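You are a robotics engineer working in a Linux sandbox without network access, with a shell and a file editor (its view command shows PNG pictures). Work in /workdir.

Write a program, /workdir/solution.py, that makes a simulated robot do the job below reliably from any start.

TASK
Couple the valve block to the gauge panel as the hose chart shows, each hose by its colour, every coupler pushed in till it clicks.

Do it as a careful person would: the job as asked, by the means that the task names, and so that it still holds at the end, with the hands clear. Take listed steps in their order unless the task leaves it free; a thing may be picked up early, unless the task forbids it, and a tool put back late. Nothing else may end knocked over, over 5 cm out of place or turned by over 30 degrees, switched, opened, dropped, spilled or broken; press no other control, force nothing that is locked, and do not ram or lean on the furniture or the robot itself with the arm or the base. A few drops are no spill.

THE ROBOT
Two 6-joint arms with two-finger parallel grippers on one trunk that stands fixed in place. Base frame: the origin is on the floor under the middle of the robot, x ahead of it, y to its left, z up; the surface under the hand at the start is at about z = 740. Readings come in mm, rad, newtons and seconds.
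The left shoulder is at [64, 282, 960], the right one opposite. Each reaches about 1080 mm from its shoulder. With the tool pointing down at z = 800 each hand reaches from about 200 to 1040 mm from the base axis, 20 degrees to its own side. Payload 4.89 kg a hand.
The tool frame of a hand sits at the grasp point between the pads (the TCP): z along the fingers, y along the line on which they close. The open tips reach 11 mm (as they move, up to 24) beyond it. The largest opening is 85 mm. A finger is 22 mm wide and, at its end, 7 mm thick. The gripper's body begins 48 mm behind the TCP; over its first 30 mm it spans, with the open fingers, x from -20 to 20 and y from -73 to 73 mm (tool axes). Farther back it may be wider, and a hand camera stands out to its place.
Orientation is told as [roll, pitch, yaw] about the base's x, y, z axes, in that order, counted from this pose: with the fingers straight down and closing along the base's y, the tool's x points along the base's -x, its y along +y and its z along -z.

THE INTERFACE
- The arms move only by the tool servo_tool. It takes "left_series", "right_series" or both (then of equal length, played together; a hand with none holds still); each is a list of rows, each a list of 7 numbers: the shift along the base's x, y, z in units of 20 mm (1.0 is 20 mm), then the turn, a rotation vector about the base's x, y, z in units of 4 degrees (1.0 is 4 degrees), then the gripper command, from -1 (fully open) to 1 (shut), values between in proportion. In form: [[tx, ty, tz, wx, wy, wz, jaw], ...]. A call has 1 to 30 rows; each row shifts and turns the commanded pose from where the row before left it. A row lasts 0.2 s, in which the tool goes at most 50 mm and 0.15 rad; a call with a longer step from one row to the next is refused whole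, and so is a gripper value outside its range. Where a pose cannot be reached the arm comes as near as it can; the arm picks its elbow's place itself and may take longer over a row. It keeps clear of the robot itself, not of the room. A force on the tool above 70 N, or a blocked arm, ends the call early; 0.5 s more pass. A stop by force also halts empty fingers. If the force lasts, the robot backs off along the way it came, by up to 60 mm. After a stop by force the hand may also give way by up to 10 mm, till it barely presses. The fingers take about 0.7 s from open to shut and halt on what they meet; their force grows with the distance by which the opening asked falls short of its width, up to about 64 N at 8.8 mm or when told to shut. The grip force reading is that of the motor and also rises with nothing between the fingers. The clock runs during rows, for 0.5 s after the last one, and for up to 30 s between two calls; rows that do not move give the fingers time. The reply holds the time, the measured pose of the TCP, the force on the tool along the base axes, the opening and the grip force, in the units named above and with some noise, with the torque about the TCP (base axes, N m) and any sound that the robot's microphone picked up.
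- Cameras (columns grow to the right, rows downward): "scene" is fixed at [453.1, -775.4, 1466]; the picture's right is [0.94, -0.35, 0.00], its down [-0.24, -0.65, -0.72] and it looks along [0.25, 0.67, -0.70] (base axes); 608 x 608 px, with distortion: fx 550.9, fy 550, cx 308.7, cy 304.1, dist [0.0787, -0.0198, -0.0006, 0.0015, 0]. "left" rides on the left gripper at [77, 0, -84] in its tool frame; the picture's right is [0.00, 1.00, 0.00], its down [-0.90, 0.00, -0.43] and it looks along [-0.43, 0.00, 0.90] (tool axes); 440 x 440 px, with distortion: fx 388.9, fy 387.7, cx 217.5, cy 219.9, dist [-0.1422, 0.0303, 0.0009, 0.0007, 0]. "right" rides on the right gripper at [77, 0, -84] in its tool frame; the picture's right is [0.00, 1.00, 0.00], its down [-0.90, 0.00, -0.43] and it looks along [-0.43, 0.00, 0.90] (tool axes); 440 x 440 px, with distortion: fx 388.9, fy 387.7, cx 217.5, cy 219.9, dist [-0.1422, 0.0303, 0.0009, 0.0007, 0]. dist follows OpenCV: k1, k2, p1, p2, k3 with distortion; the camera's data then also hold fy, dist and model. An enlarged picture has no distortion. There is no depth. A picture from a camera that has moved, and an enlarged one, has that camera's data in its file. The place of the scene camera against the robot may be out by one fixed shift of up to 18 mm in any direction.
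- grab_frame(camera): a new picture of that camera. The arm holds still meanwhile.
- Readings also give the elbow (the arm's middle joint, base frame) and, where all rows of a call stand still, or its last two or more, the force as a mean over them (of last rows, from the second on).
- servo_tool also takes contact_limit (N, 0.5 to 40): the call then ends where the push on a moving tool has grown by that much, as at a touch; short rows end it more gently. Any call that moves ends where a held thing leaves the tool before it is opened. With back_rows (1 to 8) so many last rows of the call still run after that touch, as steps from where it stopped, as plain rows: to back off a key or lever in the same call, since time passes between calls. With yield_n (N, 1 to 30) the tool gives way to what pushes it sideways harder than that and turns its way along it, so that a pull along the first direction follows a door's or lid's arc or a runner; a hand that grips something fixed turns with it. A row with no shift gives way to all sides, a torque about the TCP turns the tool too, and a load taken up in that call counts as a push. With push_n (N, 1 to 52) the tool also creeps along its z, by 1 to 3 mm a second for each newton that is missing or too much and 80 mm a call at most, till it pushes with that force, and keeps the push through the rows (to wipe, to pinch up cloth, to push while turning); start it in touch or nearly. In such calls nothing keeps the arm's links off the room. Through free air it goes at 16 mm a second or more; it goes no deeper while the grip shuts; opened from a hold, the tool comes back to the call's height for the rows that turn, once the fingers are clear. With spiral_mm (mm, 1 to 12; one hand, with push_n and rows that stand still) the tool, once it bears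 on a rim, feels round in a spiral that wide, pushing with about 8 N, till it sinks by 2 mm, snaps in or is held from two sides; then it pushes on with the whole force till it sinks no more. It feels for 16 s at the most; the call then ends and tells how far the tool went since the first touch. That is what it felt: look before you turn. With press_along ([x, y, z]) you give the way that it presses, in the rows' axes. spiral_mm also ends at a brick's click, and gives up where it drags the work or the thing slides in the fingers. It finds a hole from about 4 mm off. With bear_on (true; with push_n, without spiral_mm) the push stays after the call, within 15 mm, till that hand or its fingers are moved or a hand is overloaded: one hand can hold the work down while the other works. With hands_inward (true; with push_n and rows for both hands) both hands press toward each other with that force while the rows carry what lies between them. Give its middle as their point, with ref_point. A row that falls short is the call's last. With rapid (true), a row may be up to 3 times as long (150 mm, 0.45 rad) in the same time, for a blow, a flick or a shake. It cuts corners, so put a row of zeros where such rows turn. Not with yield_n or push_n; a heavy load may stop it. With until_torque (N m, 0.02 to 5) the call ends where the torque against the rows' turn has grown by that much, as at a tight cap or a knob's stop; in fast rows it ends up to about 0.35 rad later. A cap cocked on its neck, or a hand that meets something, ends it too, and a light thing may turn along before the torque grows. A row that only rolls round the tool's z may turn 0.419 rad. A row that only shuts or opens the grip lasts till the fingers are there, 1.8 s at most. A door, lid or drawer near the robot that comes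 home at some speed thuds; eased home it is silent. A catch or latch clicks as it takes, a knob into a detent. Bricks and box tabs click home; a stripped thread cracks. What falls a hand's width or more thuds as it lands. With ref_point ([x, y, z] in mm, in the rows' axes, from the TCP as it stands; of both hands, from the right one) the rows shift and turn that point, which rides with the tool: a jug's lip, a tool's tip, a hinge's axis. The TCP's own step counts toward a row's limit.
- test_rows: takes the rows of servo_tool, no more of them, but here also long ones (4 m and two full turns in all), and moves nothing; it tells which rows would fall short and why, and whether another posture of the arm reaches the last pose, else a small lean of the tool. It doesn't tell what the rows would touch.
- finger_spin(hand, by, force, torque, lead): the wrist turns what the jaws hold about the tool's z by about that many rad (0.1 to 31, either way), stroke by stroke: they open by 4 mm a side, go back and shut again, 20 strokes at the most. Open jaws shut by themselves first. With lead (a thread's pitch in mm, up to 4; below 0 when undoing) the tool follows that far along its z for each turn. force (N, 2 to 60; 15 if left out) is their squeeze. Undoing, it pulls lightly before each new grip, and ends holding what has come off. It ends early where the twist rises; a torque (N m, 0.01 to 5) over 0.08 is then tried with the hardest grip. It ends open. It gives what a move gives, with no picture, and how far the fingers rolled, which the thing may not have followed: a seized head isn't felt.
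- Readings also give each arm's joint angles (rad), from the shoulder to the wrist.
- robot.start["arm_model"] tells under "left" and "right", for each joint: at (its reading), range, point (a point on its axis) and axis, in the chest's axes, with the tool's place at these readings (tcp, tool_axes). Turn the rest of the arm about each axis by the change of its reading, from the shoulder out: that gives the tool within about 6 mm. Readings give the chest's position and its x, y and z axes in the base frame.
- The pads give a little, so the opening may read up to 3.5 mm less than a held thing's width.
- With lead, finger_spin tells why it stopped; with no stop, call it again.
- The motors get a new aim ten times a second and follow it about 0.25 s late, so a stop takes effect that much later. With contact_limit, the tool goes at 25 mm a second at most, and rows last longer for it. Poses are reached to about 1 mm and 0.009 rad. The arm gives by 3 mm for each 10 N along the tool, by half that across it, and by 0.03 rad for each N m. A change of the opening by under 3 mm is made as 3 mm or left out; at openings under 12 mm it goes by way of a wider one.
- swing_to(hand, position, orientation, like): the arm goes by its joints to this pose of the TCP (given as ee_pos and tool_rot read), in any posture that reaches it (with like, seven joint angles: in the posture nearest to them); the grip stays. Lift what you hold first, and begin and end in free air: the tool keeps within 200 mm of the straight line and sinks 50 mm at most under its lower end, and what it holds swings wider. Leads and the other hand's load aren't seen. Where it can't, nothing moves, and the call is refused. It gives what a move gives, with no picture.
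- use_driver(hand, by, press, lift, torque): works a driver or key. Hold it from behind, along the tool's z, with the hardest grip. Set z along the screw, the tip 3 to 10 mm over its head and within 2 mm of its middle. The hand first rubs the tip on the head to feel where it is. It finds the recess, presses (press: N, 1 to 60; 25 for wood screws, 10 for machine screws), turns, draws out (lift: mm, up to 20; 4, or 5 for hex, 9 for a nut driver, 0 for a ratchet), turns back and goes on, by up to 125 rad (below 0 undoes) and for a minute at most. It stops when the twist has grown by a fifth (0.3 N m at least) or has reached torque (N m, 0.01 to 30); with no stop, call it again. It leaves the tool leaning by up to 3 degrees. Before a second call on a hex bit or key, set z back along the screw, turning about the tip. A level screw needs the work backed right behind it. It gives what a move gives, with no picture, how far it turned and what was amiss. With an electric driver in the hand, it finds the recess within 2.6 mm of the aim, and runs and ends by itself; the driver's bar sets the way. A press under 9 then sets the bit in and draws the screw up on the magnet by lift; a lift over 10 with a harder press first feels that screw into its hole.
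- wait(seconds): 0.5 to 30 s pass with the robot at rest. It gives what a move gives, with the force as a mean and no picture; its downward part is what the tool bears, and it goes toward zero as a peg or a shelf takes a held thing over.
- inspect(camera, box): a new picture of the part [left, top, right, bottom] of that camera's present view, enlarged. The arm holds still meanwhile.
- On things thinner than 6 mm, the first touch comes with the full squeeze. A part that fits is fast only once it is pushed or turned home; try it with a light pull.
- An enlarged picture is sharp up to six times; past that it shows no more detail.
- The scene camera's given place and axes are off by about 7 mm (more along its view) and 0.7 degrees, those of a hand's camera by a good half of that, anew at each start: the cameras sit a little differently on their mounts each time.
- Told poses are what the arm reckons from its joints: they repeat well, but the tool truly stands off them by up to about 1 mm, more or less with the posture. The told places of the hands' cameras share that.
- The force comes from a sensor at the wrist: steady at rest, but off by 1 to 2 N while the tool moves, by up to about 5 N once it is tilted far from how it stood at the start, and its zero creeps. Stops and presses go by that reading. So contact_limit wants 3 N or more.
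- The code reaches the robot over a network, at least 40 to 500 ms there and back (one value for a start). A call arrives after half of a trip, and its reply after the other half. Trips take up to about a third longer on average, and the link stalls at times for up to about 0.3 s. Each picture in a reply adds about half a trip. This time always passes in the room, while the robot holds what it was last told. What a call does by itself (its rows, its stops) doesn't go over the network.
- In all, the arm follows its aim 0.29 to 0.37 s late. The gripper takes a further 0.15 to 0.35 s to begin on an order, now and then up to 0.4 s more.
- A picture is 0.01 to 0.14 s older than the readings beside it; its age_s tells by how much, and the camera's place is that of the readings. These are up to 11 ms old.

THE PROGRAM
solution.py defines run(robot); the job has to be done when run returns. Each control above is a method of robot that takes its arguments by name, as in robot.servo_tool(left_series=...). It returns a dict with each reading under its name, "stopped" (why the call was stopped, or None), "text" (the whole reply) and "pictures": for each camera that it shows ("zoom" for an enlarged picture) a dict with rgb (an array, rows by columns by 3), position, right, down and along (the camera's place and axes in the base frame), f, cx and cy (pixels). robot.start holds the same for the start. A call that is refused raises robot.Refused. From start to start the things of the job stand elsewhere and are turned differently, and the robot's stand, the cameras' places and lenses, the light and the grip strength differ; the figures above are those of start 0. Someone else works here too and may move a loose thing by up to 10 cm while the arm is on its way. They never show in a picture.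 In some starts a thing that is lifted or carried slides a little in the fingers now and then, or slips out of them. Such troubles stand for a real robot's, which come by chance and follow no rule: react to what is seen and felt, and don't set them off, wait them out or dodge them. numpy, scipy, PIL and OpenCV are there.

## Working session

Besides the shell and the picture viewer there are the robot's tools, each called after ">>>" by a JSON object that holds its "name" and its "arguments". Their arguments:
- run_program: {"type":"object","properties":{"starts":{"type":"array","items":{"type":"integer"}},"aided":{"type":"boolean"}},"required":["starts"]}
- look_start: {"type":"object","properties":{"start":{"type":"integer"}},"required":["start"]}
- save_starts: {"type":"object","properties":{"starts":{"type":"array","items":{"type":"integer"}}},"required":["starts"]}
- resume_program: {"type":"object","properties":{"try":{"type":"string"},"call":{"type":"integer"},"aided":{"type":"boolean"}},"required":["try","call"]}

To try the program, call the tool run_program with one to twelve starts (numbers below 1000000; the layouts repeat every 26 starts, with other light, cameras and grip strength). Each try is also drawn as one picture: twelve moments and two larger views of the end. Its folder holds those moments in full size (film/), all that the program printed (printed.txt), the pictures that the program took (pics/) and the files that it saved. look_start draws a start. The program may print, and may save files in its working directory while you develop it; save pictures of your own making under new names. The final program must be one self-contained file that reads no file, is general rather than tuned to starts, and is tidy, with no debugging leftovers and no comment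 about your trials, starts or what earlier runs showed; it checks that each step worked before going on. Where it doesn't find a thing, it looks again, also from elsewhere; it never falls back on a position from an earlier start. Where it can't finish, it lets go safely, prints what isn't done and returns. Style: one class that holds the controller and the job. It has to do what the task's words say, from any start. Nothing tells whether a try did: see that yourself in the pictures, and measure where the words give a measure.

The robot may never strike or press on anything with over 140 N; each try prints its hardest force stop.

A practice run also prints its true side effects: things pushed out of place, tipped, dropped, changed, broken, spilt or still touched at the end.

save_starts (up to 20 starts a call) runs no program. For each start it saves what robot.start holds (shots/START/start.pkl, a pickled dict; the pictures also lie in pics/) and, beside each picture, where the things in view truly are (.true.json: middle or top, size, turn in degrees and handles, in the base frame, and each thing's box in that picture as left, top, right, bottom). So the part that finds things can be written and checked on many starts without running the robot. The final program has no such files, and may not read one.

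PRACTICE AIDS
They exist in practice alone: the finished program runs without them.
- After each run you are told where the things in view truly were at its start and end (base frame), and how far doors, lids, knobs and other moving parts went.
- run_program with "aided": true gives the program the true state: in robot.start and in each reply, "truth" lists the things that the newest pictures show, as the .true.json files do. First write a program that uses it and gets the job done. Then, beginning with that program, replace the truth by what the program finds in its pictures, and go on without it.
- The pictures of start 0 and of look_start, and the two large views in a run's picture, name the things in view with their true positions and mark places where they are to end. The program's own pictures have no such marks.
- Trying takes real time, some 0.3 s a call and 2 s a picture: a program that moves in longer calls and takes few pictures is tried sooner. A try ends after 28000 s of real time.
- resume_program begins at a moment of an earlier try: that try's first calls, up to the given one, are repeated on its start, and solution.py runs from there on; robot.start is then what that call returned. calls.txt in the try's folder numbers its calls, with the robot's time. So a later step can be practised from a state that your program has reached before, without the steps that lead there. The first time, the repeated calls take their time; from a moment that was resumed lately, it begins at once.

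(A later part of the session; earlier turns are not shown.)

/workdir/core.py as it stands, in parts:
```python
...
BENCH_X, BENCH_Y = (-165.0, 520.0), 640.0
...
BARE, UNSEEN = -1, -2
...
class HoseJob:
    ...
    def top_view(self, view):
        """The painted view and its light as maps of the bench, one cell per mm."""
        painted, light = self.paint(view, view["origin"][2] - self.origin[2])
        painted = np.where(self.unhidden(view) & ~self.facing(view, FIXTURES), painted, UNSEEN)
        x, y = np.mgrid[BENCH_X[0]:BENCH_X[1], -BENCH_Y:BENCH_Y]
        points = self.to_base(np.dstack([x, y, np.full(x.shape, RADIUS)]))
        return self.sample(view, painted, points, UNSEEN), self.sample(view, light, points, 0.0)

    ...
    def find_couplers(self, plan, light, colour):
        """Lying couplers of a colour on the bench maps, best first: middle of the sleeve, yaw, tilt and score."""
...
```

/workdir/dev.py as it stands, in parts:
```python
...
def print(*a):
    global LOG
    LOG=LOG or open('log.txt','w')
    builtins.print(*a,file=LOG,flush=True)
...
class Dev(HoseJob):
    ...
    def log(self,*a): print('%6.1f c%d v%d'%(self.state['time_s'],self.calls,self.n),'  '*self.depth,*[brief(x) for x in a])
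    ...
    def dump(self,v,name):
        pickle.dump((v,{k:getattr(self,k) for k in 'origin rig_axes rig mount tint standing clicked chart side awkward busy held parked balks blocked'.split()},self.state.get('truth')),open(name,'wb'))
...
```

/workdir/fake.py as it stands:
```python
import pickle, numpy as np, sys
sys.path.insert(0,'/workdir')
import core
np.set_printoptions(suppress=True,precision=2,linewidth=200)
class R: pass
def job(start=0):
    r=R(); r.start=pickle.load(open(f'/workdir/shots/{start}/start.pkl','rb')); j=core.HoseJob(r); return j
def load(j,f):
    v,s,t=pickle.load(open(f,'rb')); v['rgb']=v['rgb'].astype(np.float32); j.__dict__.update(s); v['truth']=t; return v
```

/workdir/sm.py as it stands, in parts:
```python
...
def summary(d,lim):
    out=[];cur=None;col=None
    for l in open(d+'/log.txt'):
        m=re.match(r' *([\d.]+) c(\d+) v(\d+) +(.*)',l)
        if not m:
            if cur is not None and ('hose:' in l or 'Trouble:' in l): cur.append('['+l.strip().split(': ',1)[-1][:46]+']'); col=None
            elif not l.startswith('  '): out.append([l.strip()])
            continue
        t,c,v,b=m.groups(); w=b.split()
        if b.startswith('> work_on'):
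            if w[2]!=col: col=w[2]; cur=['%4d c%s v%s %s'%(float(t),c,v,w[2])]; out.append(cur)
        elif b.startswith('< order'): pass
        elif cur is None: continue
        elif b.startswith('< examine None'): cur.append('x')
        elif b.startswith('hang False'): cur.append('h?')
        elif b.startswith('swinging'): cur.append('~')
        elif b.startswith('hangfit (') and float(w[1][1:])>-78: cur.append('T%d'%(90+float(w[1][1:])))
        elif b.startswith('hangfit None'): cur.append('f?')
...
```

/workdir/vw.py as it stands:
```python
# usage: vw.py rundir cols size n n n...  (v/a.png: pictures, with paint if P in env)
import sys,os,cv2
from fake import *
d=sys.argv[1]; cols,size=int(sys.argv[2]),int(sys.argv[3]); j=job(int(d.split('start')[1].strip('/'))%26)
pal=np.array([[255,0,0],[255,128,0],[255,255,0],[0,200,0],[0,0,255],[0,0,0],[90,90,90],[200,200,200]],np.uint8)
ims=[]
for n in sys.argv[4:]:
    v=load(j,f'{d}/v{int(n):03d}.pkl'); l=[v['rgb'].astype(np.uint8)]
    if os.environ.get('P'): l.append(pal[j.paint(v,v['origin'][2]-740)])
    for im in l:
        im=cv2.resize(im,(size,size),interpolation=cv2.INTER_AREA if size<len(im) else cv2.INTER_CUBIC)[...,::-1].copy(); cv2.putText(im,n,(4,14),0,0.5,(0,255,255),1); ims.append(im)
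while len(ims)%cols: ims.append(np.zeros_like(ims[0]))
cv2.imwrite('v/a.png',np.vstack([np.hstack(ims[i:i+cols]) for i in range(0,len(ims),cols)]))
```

View /workdir/v/a.png

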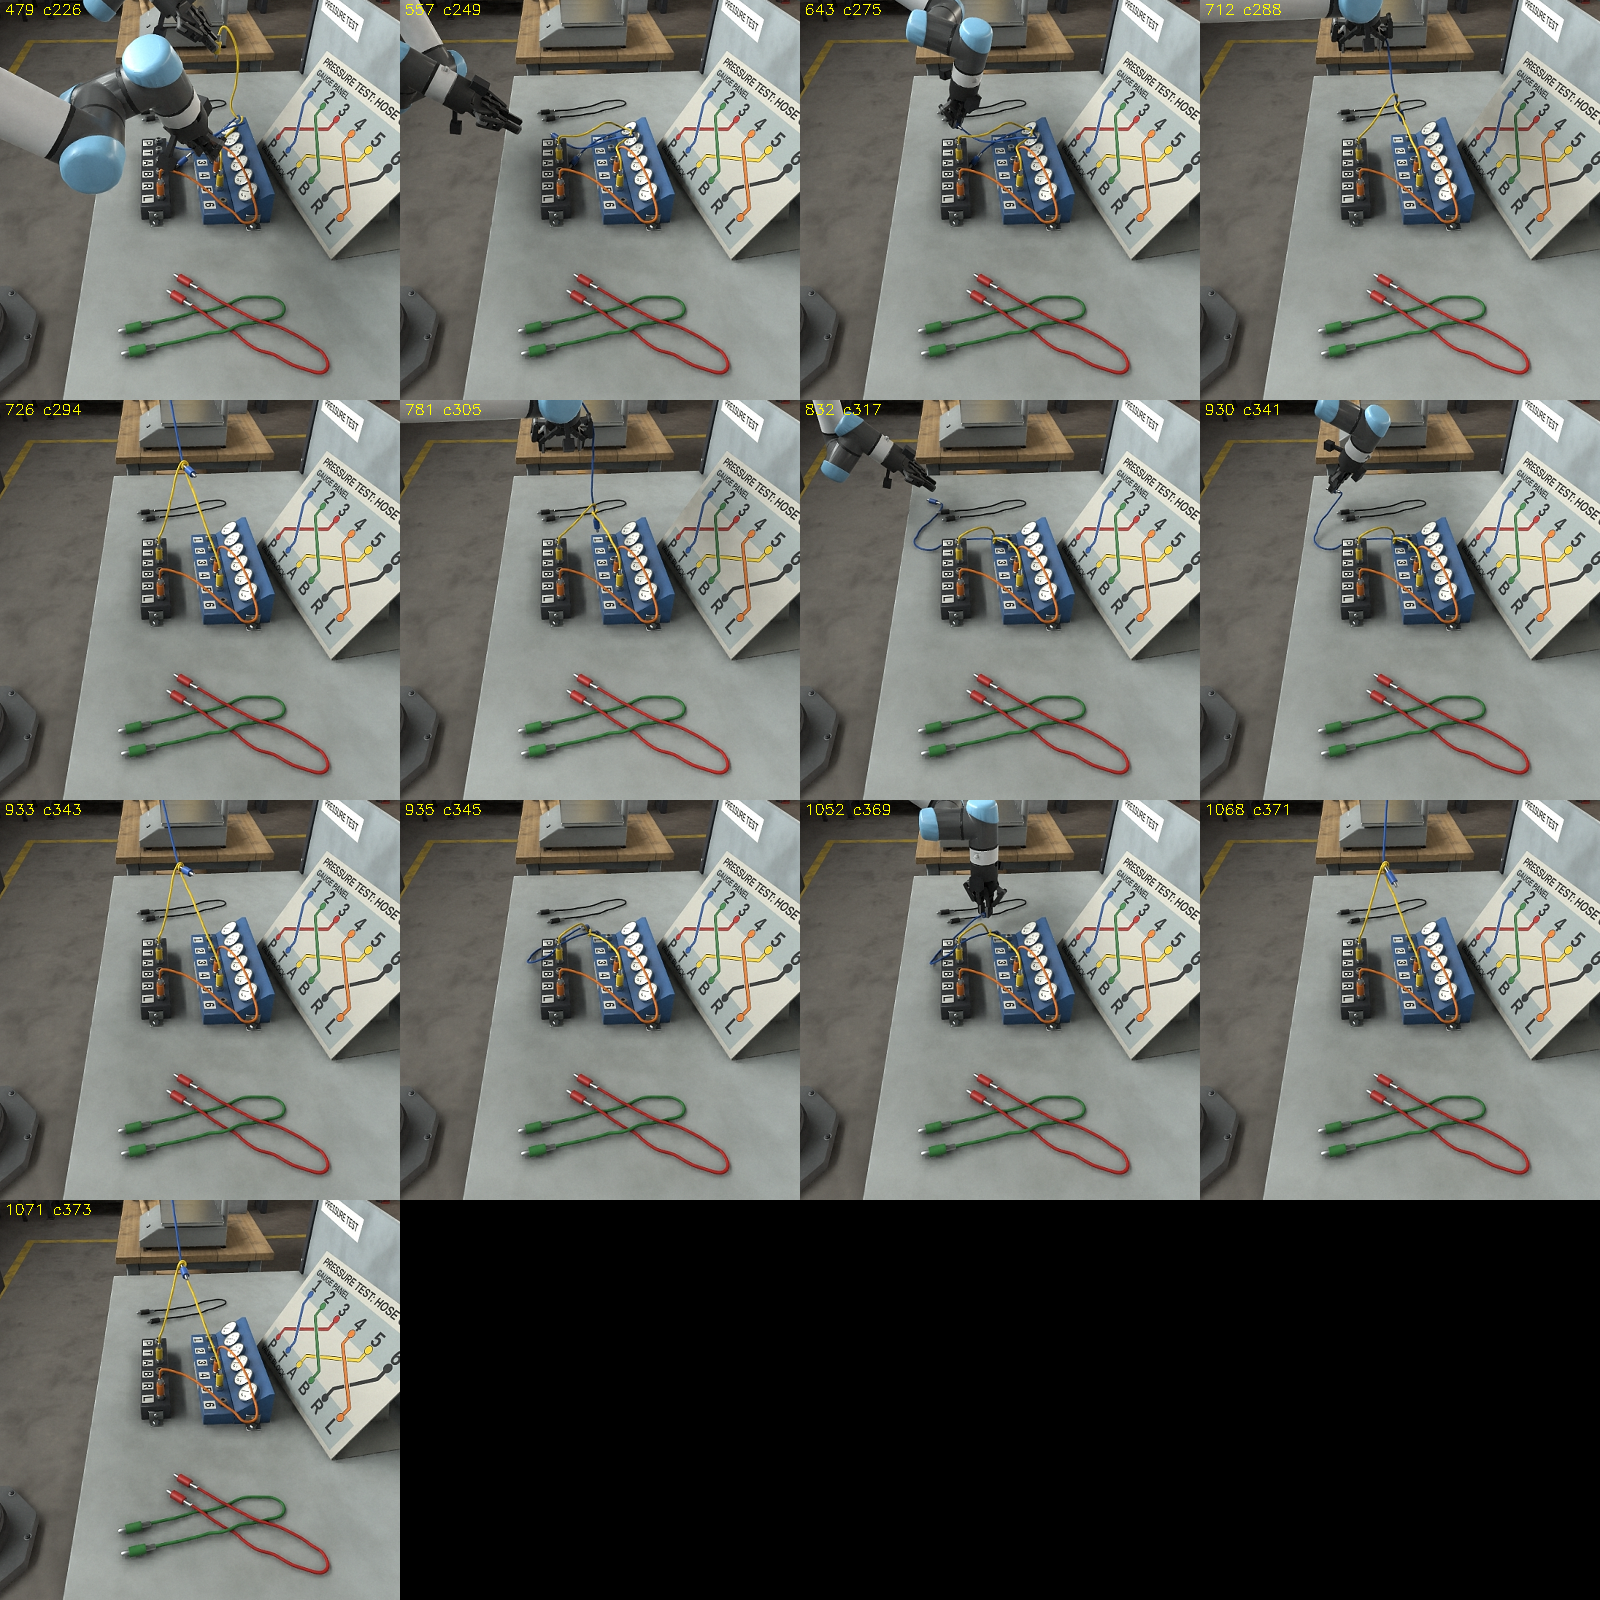

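```bash
cd /workdir && cat > sc.py <<'EOF'
# sc.py rundir cols size t0 t1 [crop]: scene pictures (taken after each work_on step) between two times
import sys,re,glob,cv2,numpy as np
d=sys.argv[1]; cols,size,t0,t1=map(int,sys.argv[2:6]); crop=[int(x) for x in sys.argv[6].split(',')] if len(sys.argv)>6 else (0,0,608,608)
S=[float(l.split()[0]) for l in open(d+'/log.txt') if '> work_on' in l]
T=[0]+S[1:]+[9998,9999]
ims=[]
for f,t in zip(sorted(glob.glob(d+'/pics/*_scene.png'),key=lambda f:int(f.split('/')[-1].split('_')[0])),T):
    if t0<=t<=t1:
        im=cv2.imread(f)[crop[1]:crop[3],crop[0]:crop[2]]; im=cv2.resize(im,(size,size*im.shape[0]//im.shape[1]),interpolation=cv2.INTER_CUBIC); cv2.putText(im,'%d'%t,(4,14),0,0.5,(0,255,255),1); ims.append(im)
while len(ims)%cols: ims.append(np.zeros_like(ims[0]))
cv2.imwrite('v/a.png',np.vstack([np.hstack(ims[i:i+cols]) for i in range(0,len(ims),cols)]))
EOF
python sc.py runs/027_start57 3 520 240 510 190,60,490,360; grep -E 'order_of_work' runs/027_start57/log.txt runs/025_start31/log.txt; awk '$1+0>250 && $1+0<380' runs/027_start57/log.txt | grep -vE '  \. \[' | cut -c1-170 | head -30
```

```text
runs/027_start57/log.txt:  69.7 c43 v18  < order_of_work (orange yellow blue black red green) cpu 1.04
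runs/025_start31/log.txt:  58.3 c43 v18  < order_of_work (orange yellow blue black red green) cpu 0.92
 250.7 c127 v34  < work_on True cpu 0.12
 250.7 c127 v34  > work_on yellow
 274.2 c140 v40      rig [-49. 237.   8.] 25 0
 274.2 c140 v40    < examine {yellow [651.  206.9 749.2] 0.00 25.4 3.4 0.98 0.15 True} cpu 0.75
 274.2 c140 v40    > pick left {yellow [651.  206.9 749.2] 0.00 25.4 3.4 0.98 0.15 True} 35
 294.7 c149 v41  < work_on True cpu 1.83
 294.7 c149 v41  > work_on yellow
 294.7 c149 v41    > hoist left
 331.0 c152 v41    < hoist [700.5 270.  901.2] cpu 0.06
 331.0 c152 v41    > take_hanging right [700.5 270.  901.2]
 335.9 c154 v42      hang True
 335.9 c155 v43      hang True
 338.3 c157 v44      hang True
 340.1 c159 v45      hang True
 341.8 c161 v46      hang True
 344.6 c163 v47      hang True
 344.6 c164 v48      hang True
 344.6 c164 v48      hangfit (-87.4 -92.4 0.79 -0.07)
 344.6 c164 v48      < hanging_grasp (([642.2 247.6 895.5] 39.0 -34.7 1.96) 57.0) cpu 0.02
 360.8 c170 v48  < work_on True cpu 0.70
 360.8 c170 v48  > work_on yellow
 360.8 c170 v48    > plug right (1 4)
 369.2 c173 v49      < sleeve_front -0.50 cpu 0.02
```

View /workdir/v/a.png

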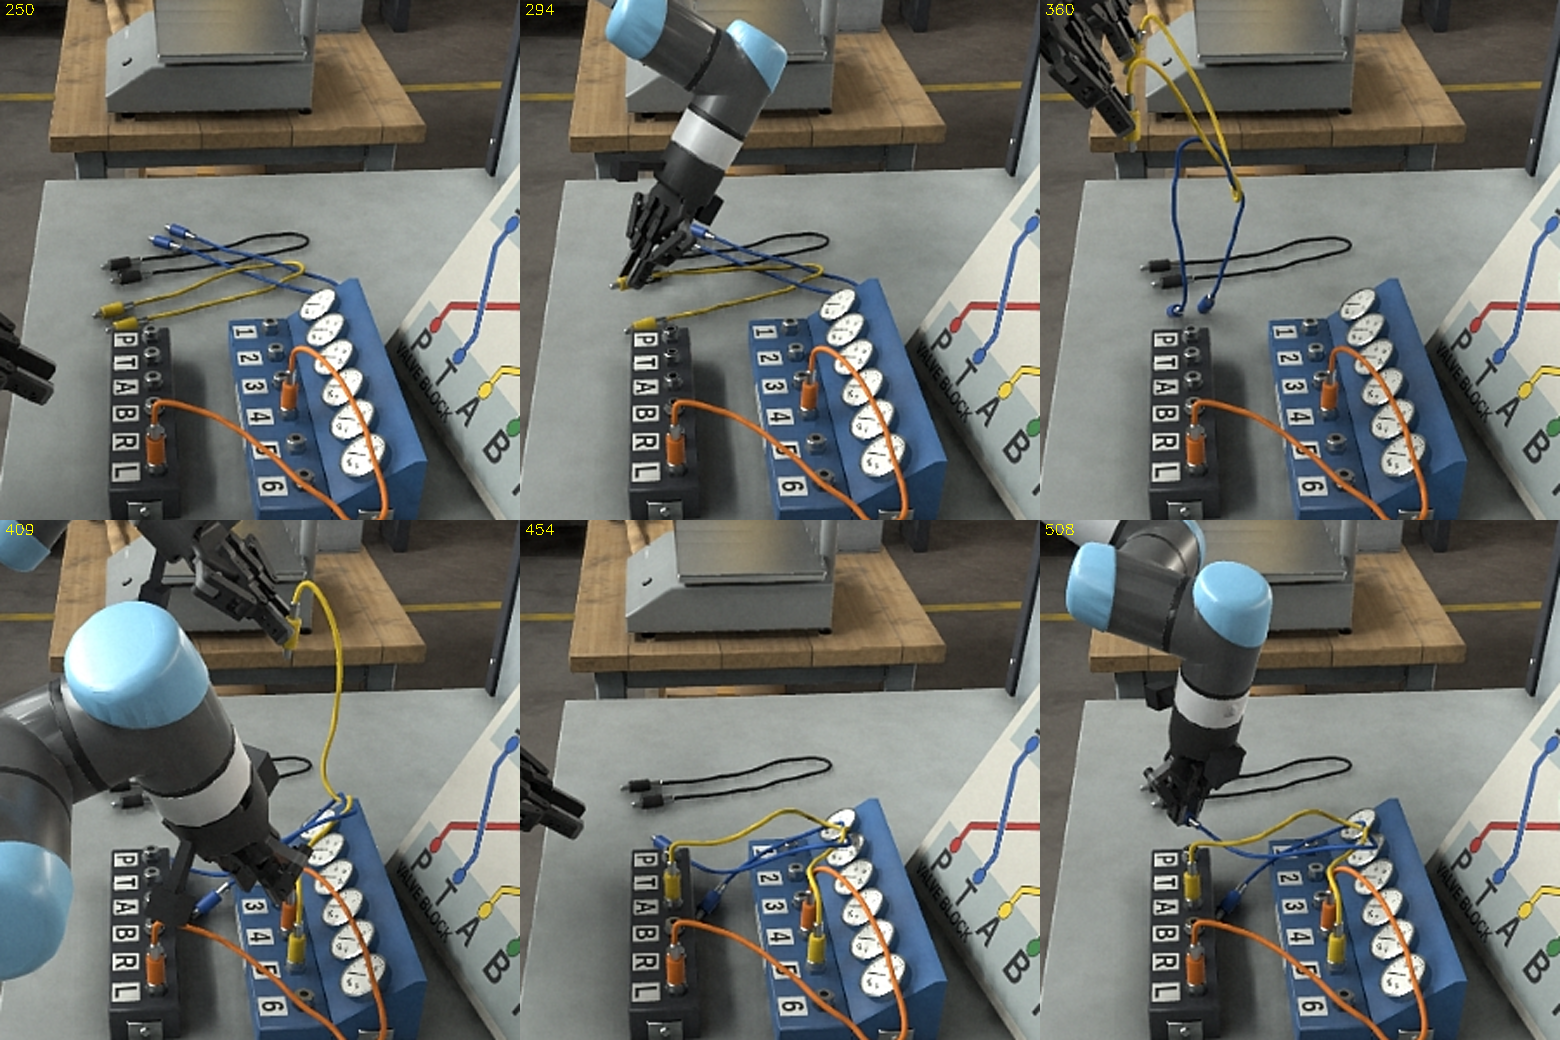

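```bash
cd /workdir && python vw.py runs/027_start57 3 440 34 41 46 57 58 60; cp v/a.png v/b.png; python sc.py runs/027_start52 4 400 780 2200 150,100,570,480
```

```text
(no output)
```

View /workdir/v/b.png

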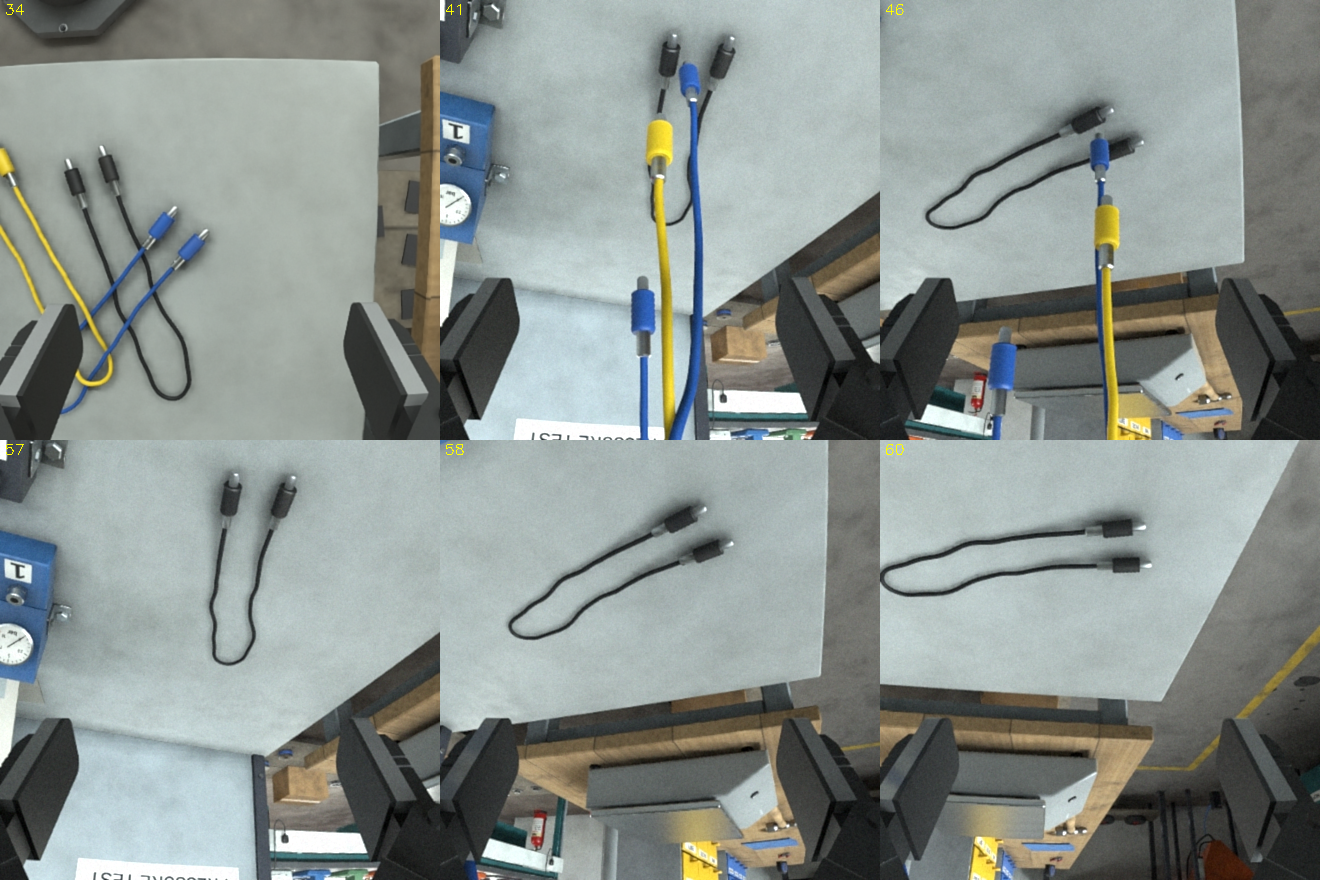

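View /workdir/v/a.png

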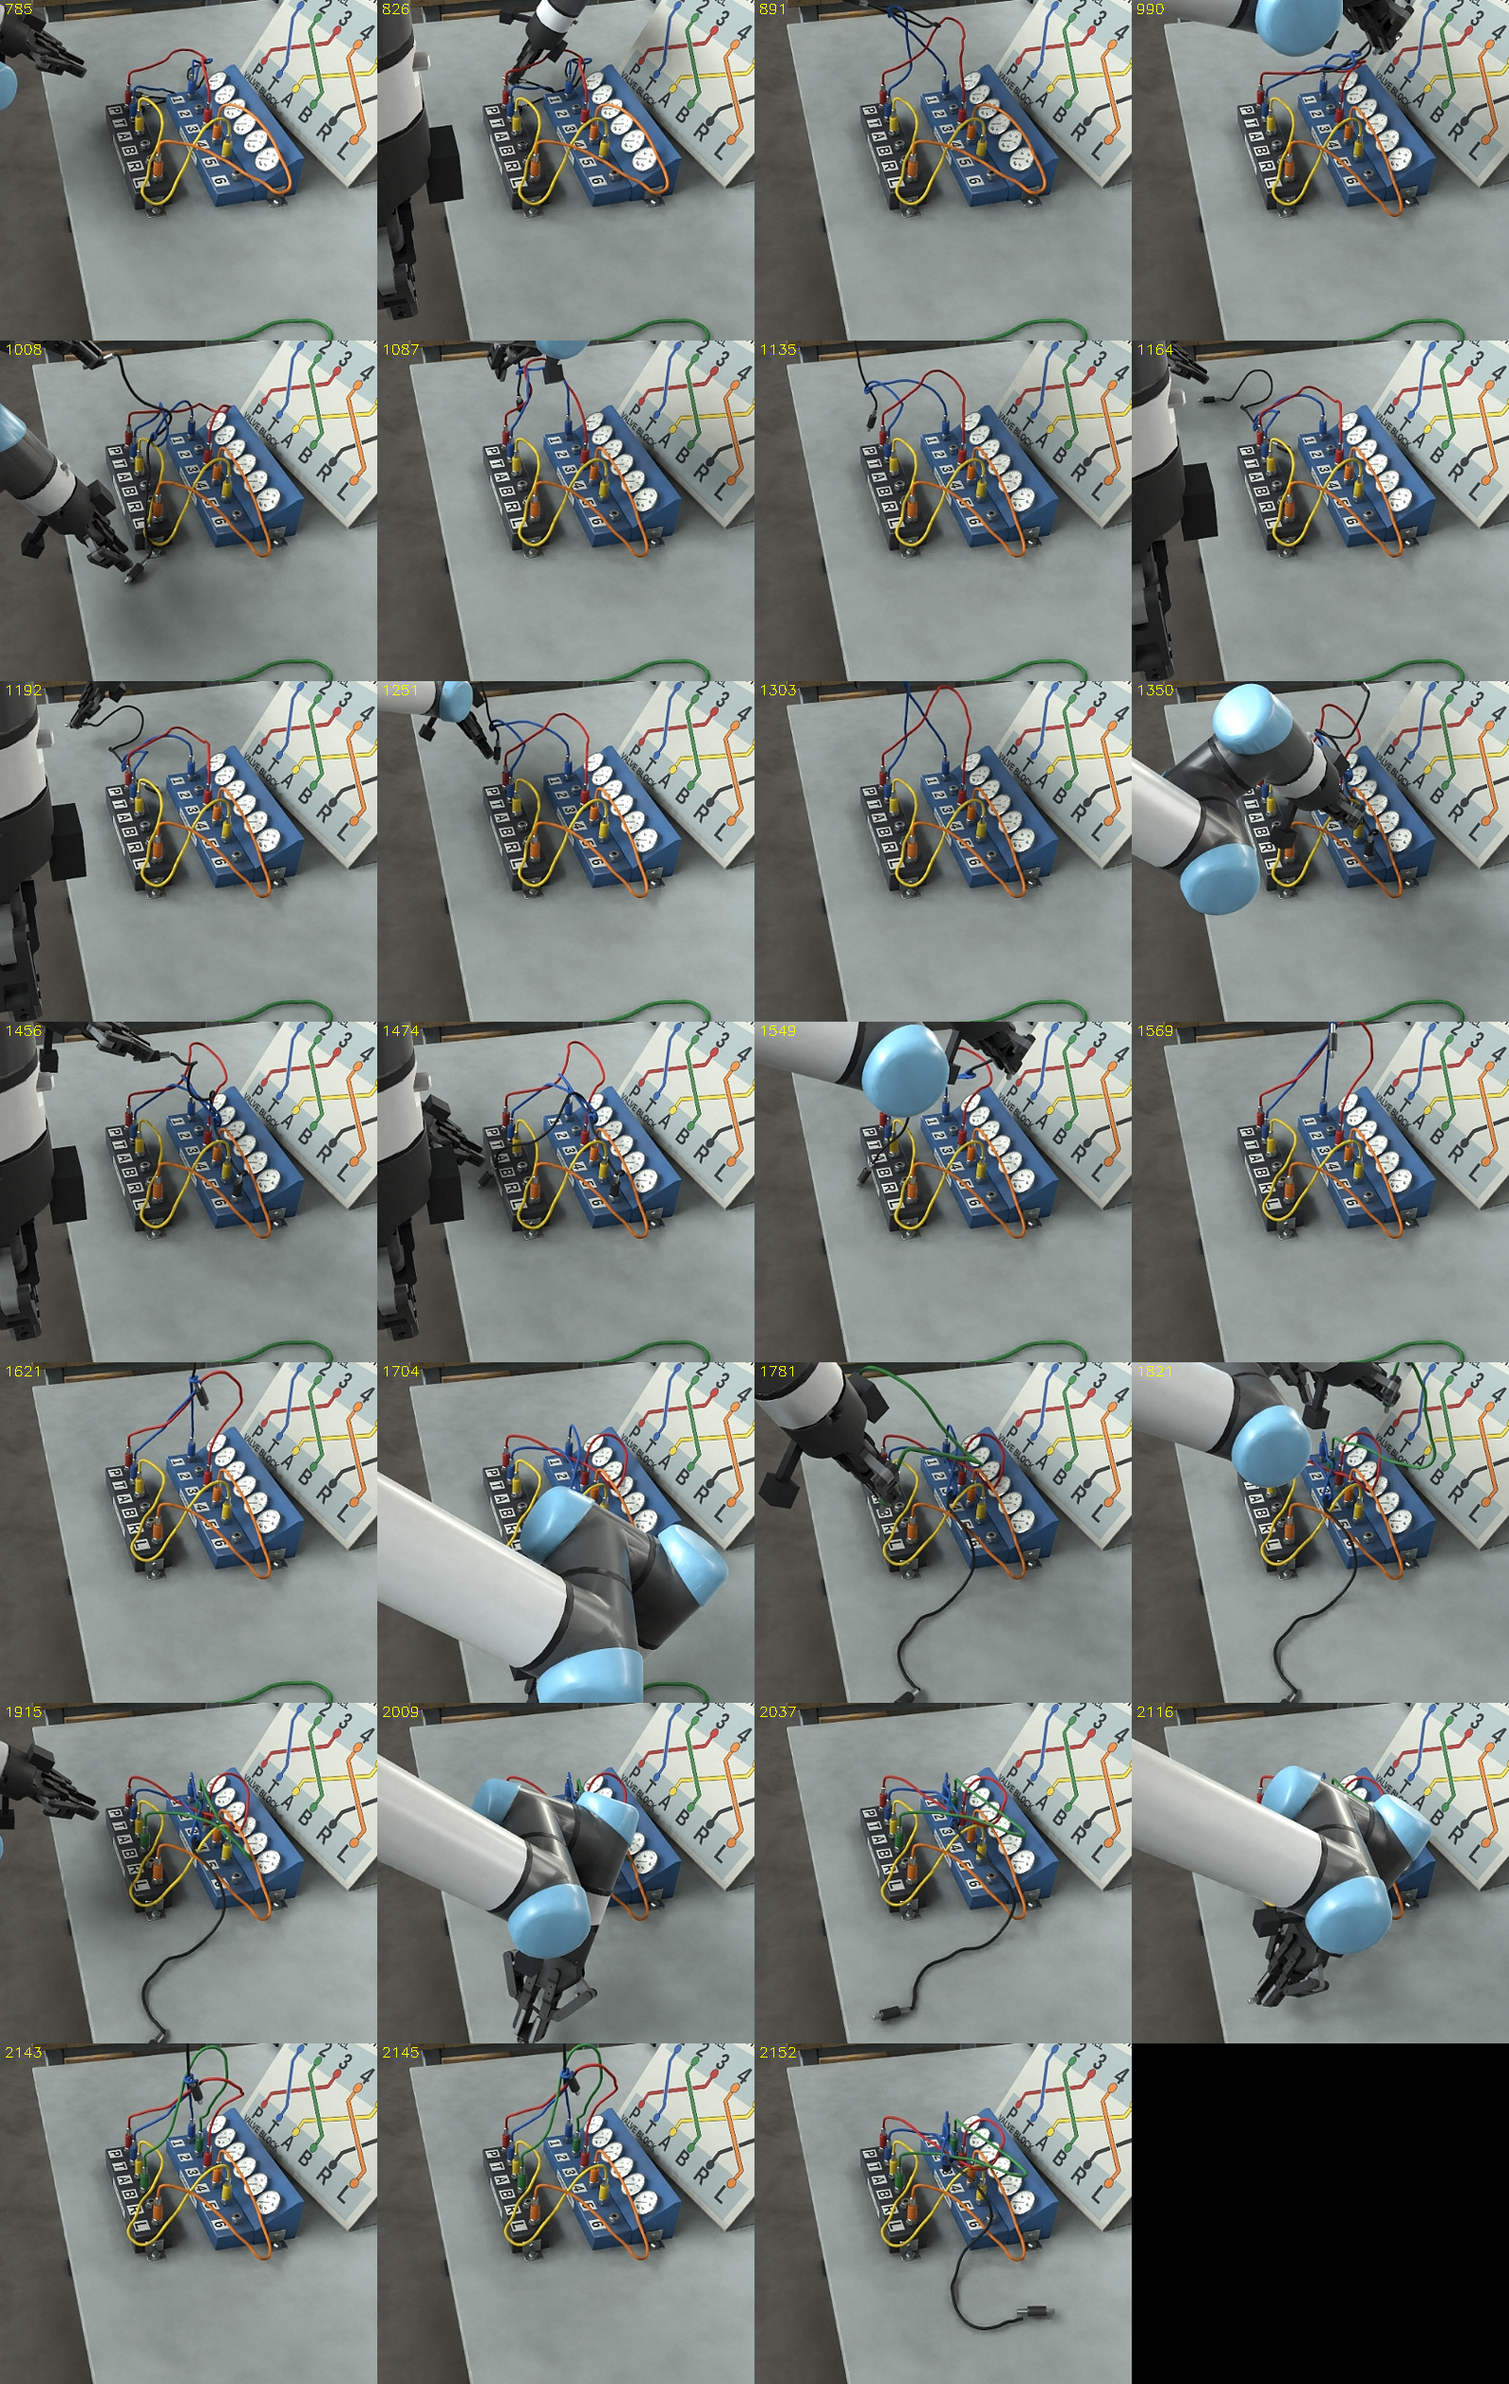

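```bash
cd /workdir && cat > t20.py <<'EOF'
# per first pick of each colour: survey map, free runs of both ends, which was picked; saves maps
from fake import *
from core import *
import glob,re,sys,os
def maps(j,d,ns,strips):
    plan=np.full((685,1280),UNSEEN,np.int8); light,nearest=np.zeros(plan.shape),np.full(plan.shape,np.inf)
    for n,y in zip(ns,strips):
        v=load(j,f'{d}/v{n:03d}.pkl'); (part,lit),off=j.top_view(v),np.abs(np.arange(-BENCH_Y,BENCH_Y)-y)
        better=(part!=UNSEEN)&(off<nearest)
        plan,light,nearest=np.where(better,part,plan),np.where(better,lit,light),np.where(better,off,nearest)
    return plan,light
out=[]
for d in sorted(glob.glob('runs/02[2457]_start*')):
    j=job(int(d.split('start')[1])%26); L=[l for l in open(d+'/log.txt') if re.match(r' *[\d.]+ c',l)]; seen=set()
    for i,l in enumerate(L):
        if '> work_on' not in l: continue
        colour=l.split()[-1]; n=int(l.split()[2][1:])
        k=next((k for k in range(i+1,len(L)) if '> work_on' in L[k]),len(L)); P=[x for x in L[i:k] if '> pick' in x]
        if not P or colour in seen or any('Trouble' in x or 'recover' in x for x in L[i:k]): continue
        seen.add(colour); mid=np.array(re.search(r'\[(.*?)\]',P[0]).group(1).split(),float)
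        load(j,f'{d}/v{n:03d}.pkl'); side=j.side[colour]
        plan,light=maps(j,d,(n,n+1),(470*side,260*side))
        T=next((x for x in L[k:] if '> take_hanging' in x),None); tn=int(T.split()[2][1:]) if T else None
        out.append(dict(d=d,colour=colour,plan=plan,light=light.astype(np.float16),picked=mid,couplers=j.find_couplers(plan,light,colour),take=tn,n=n))
pickle.dump(out,open('picks.pkl','wb')); print(len(out))
EOF
time python t20.py
```

```text
285
real	2m48.730s
user	4m50.770s
sys	0m15.158s
```

```bash
cd /workdir && ls && wc -l core.py dev.py
```

```text
ba.py
bad.pkl
base.py
cam.py
core.py
core_tmp.py
core_v1.py
core_v2.py
core_v2b.py
core_v3.py
core_v4a.py
core_v4b.py
core_v4c.py
core_v4d.py
core_v5a.py
dev.py
ds.pkl
ds.py
e1.py
e2.py
e_data.py
ed10.py
ed11.py
ed12.py
ed4.py
ed5.py
ed6.py
ed7.py
ed8.py
ed9.py
edlib.py
ex1.py
ex2.py
ex3.py
ex4.py
ex5.py
exp.py
fake.py
ft.pkl
mkx.py
mo.py
mont.py
picks.pkl
pics
pr.sh
runs
sc.py
shots
sm.py
solution.py
start0
t.py
t1.py
t10.py
t11.py
t12.py
t13.py
t14.py
t15.py
t16.py
t17.py
t18.py
t19.py
t2.py
t20.py
t3.py
t4.py
t5.py
t6.py
t7.py
t8.py
t9.py
tr.py
tr2.py
v
vw.py
x1.py
x2.py
x3.py
 1501 core.py
   93 dev.py
 1594 total
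```

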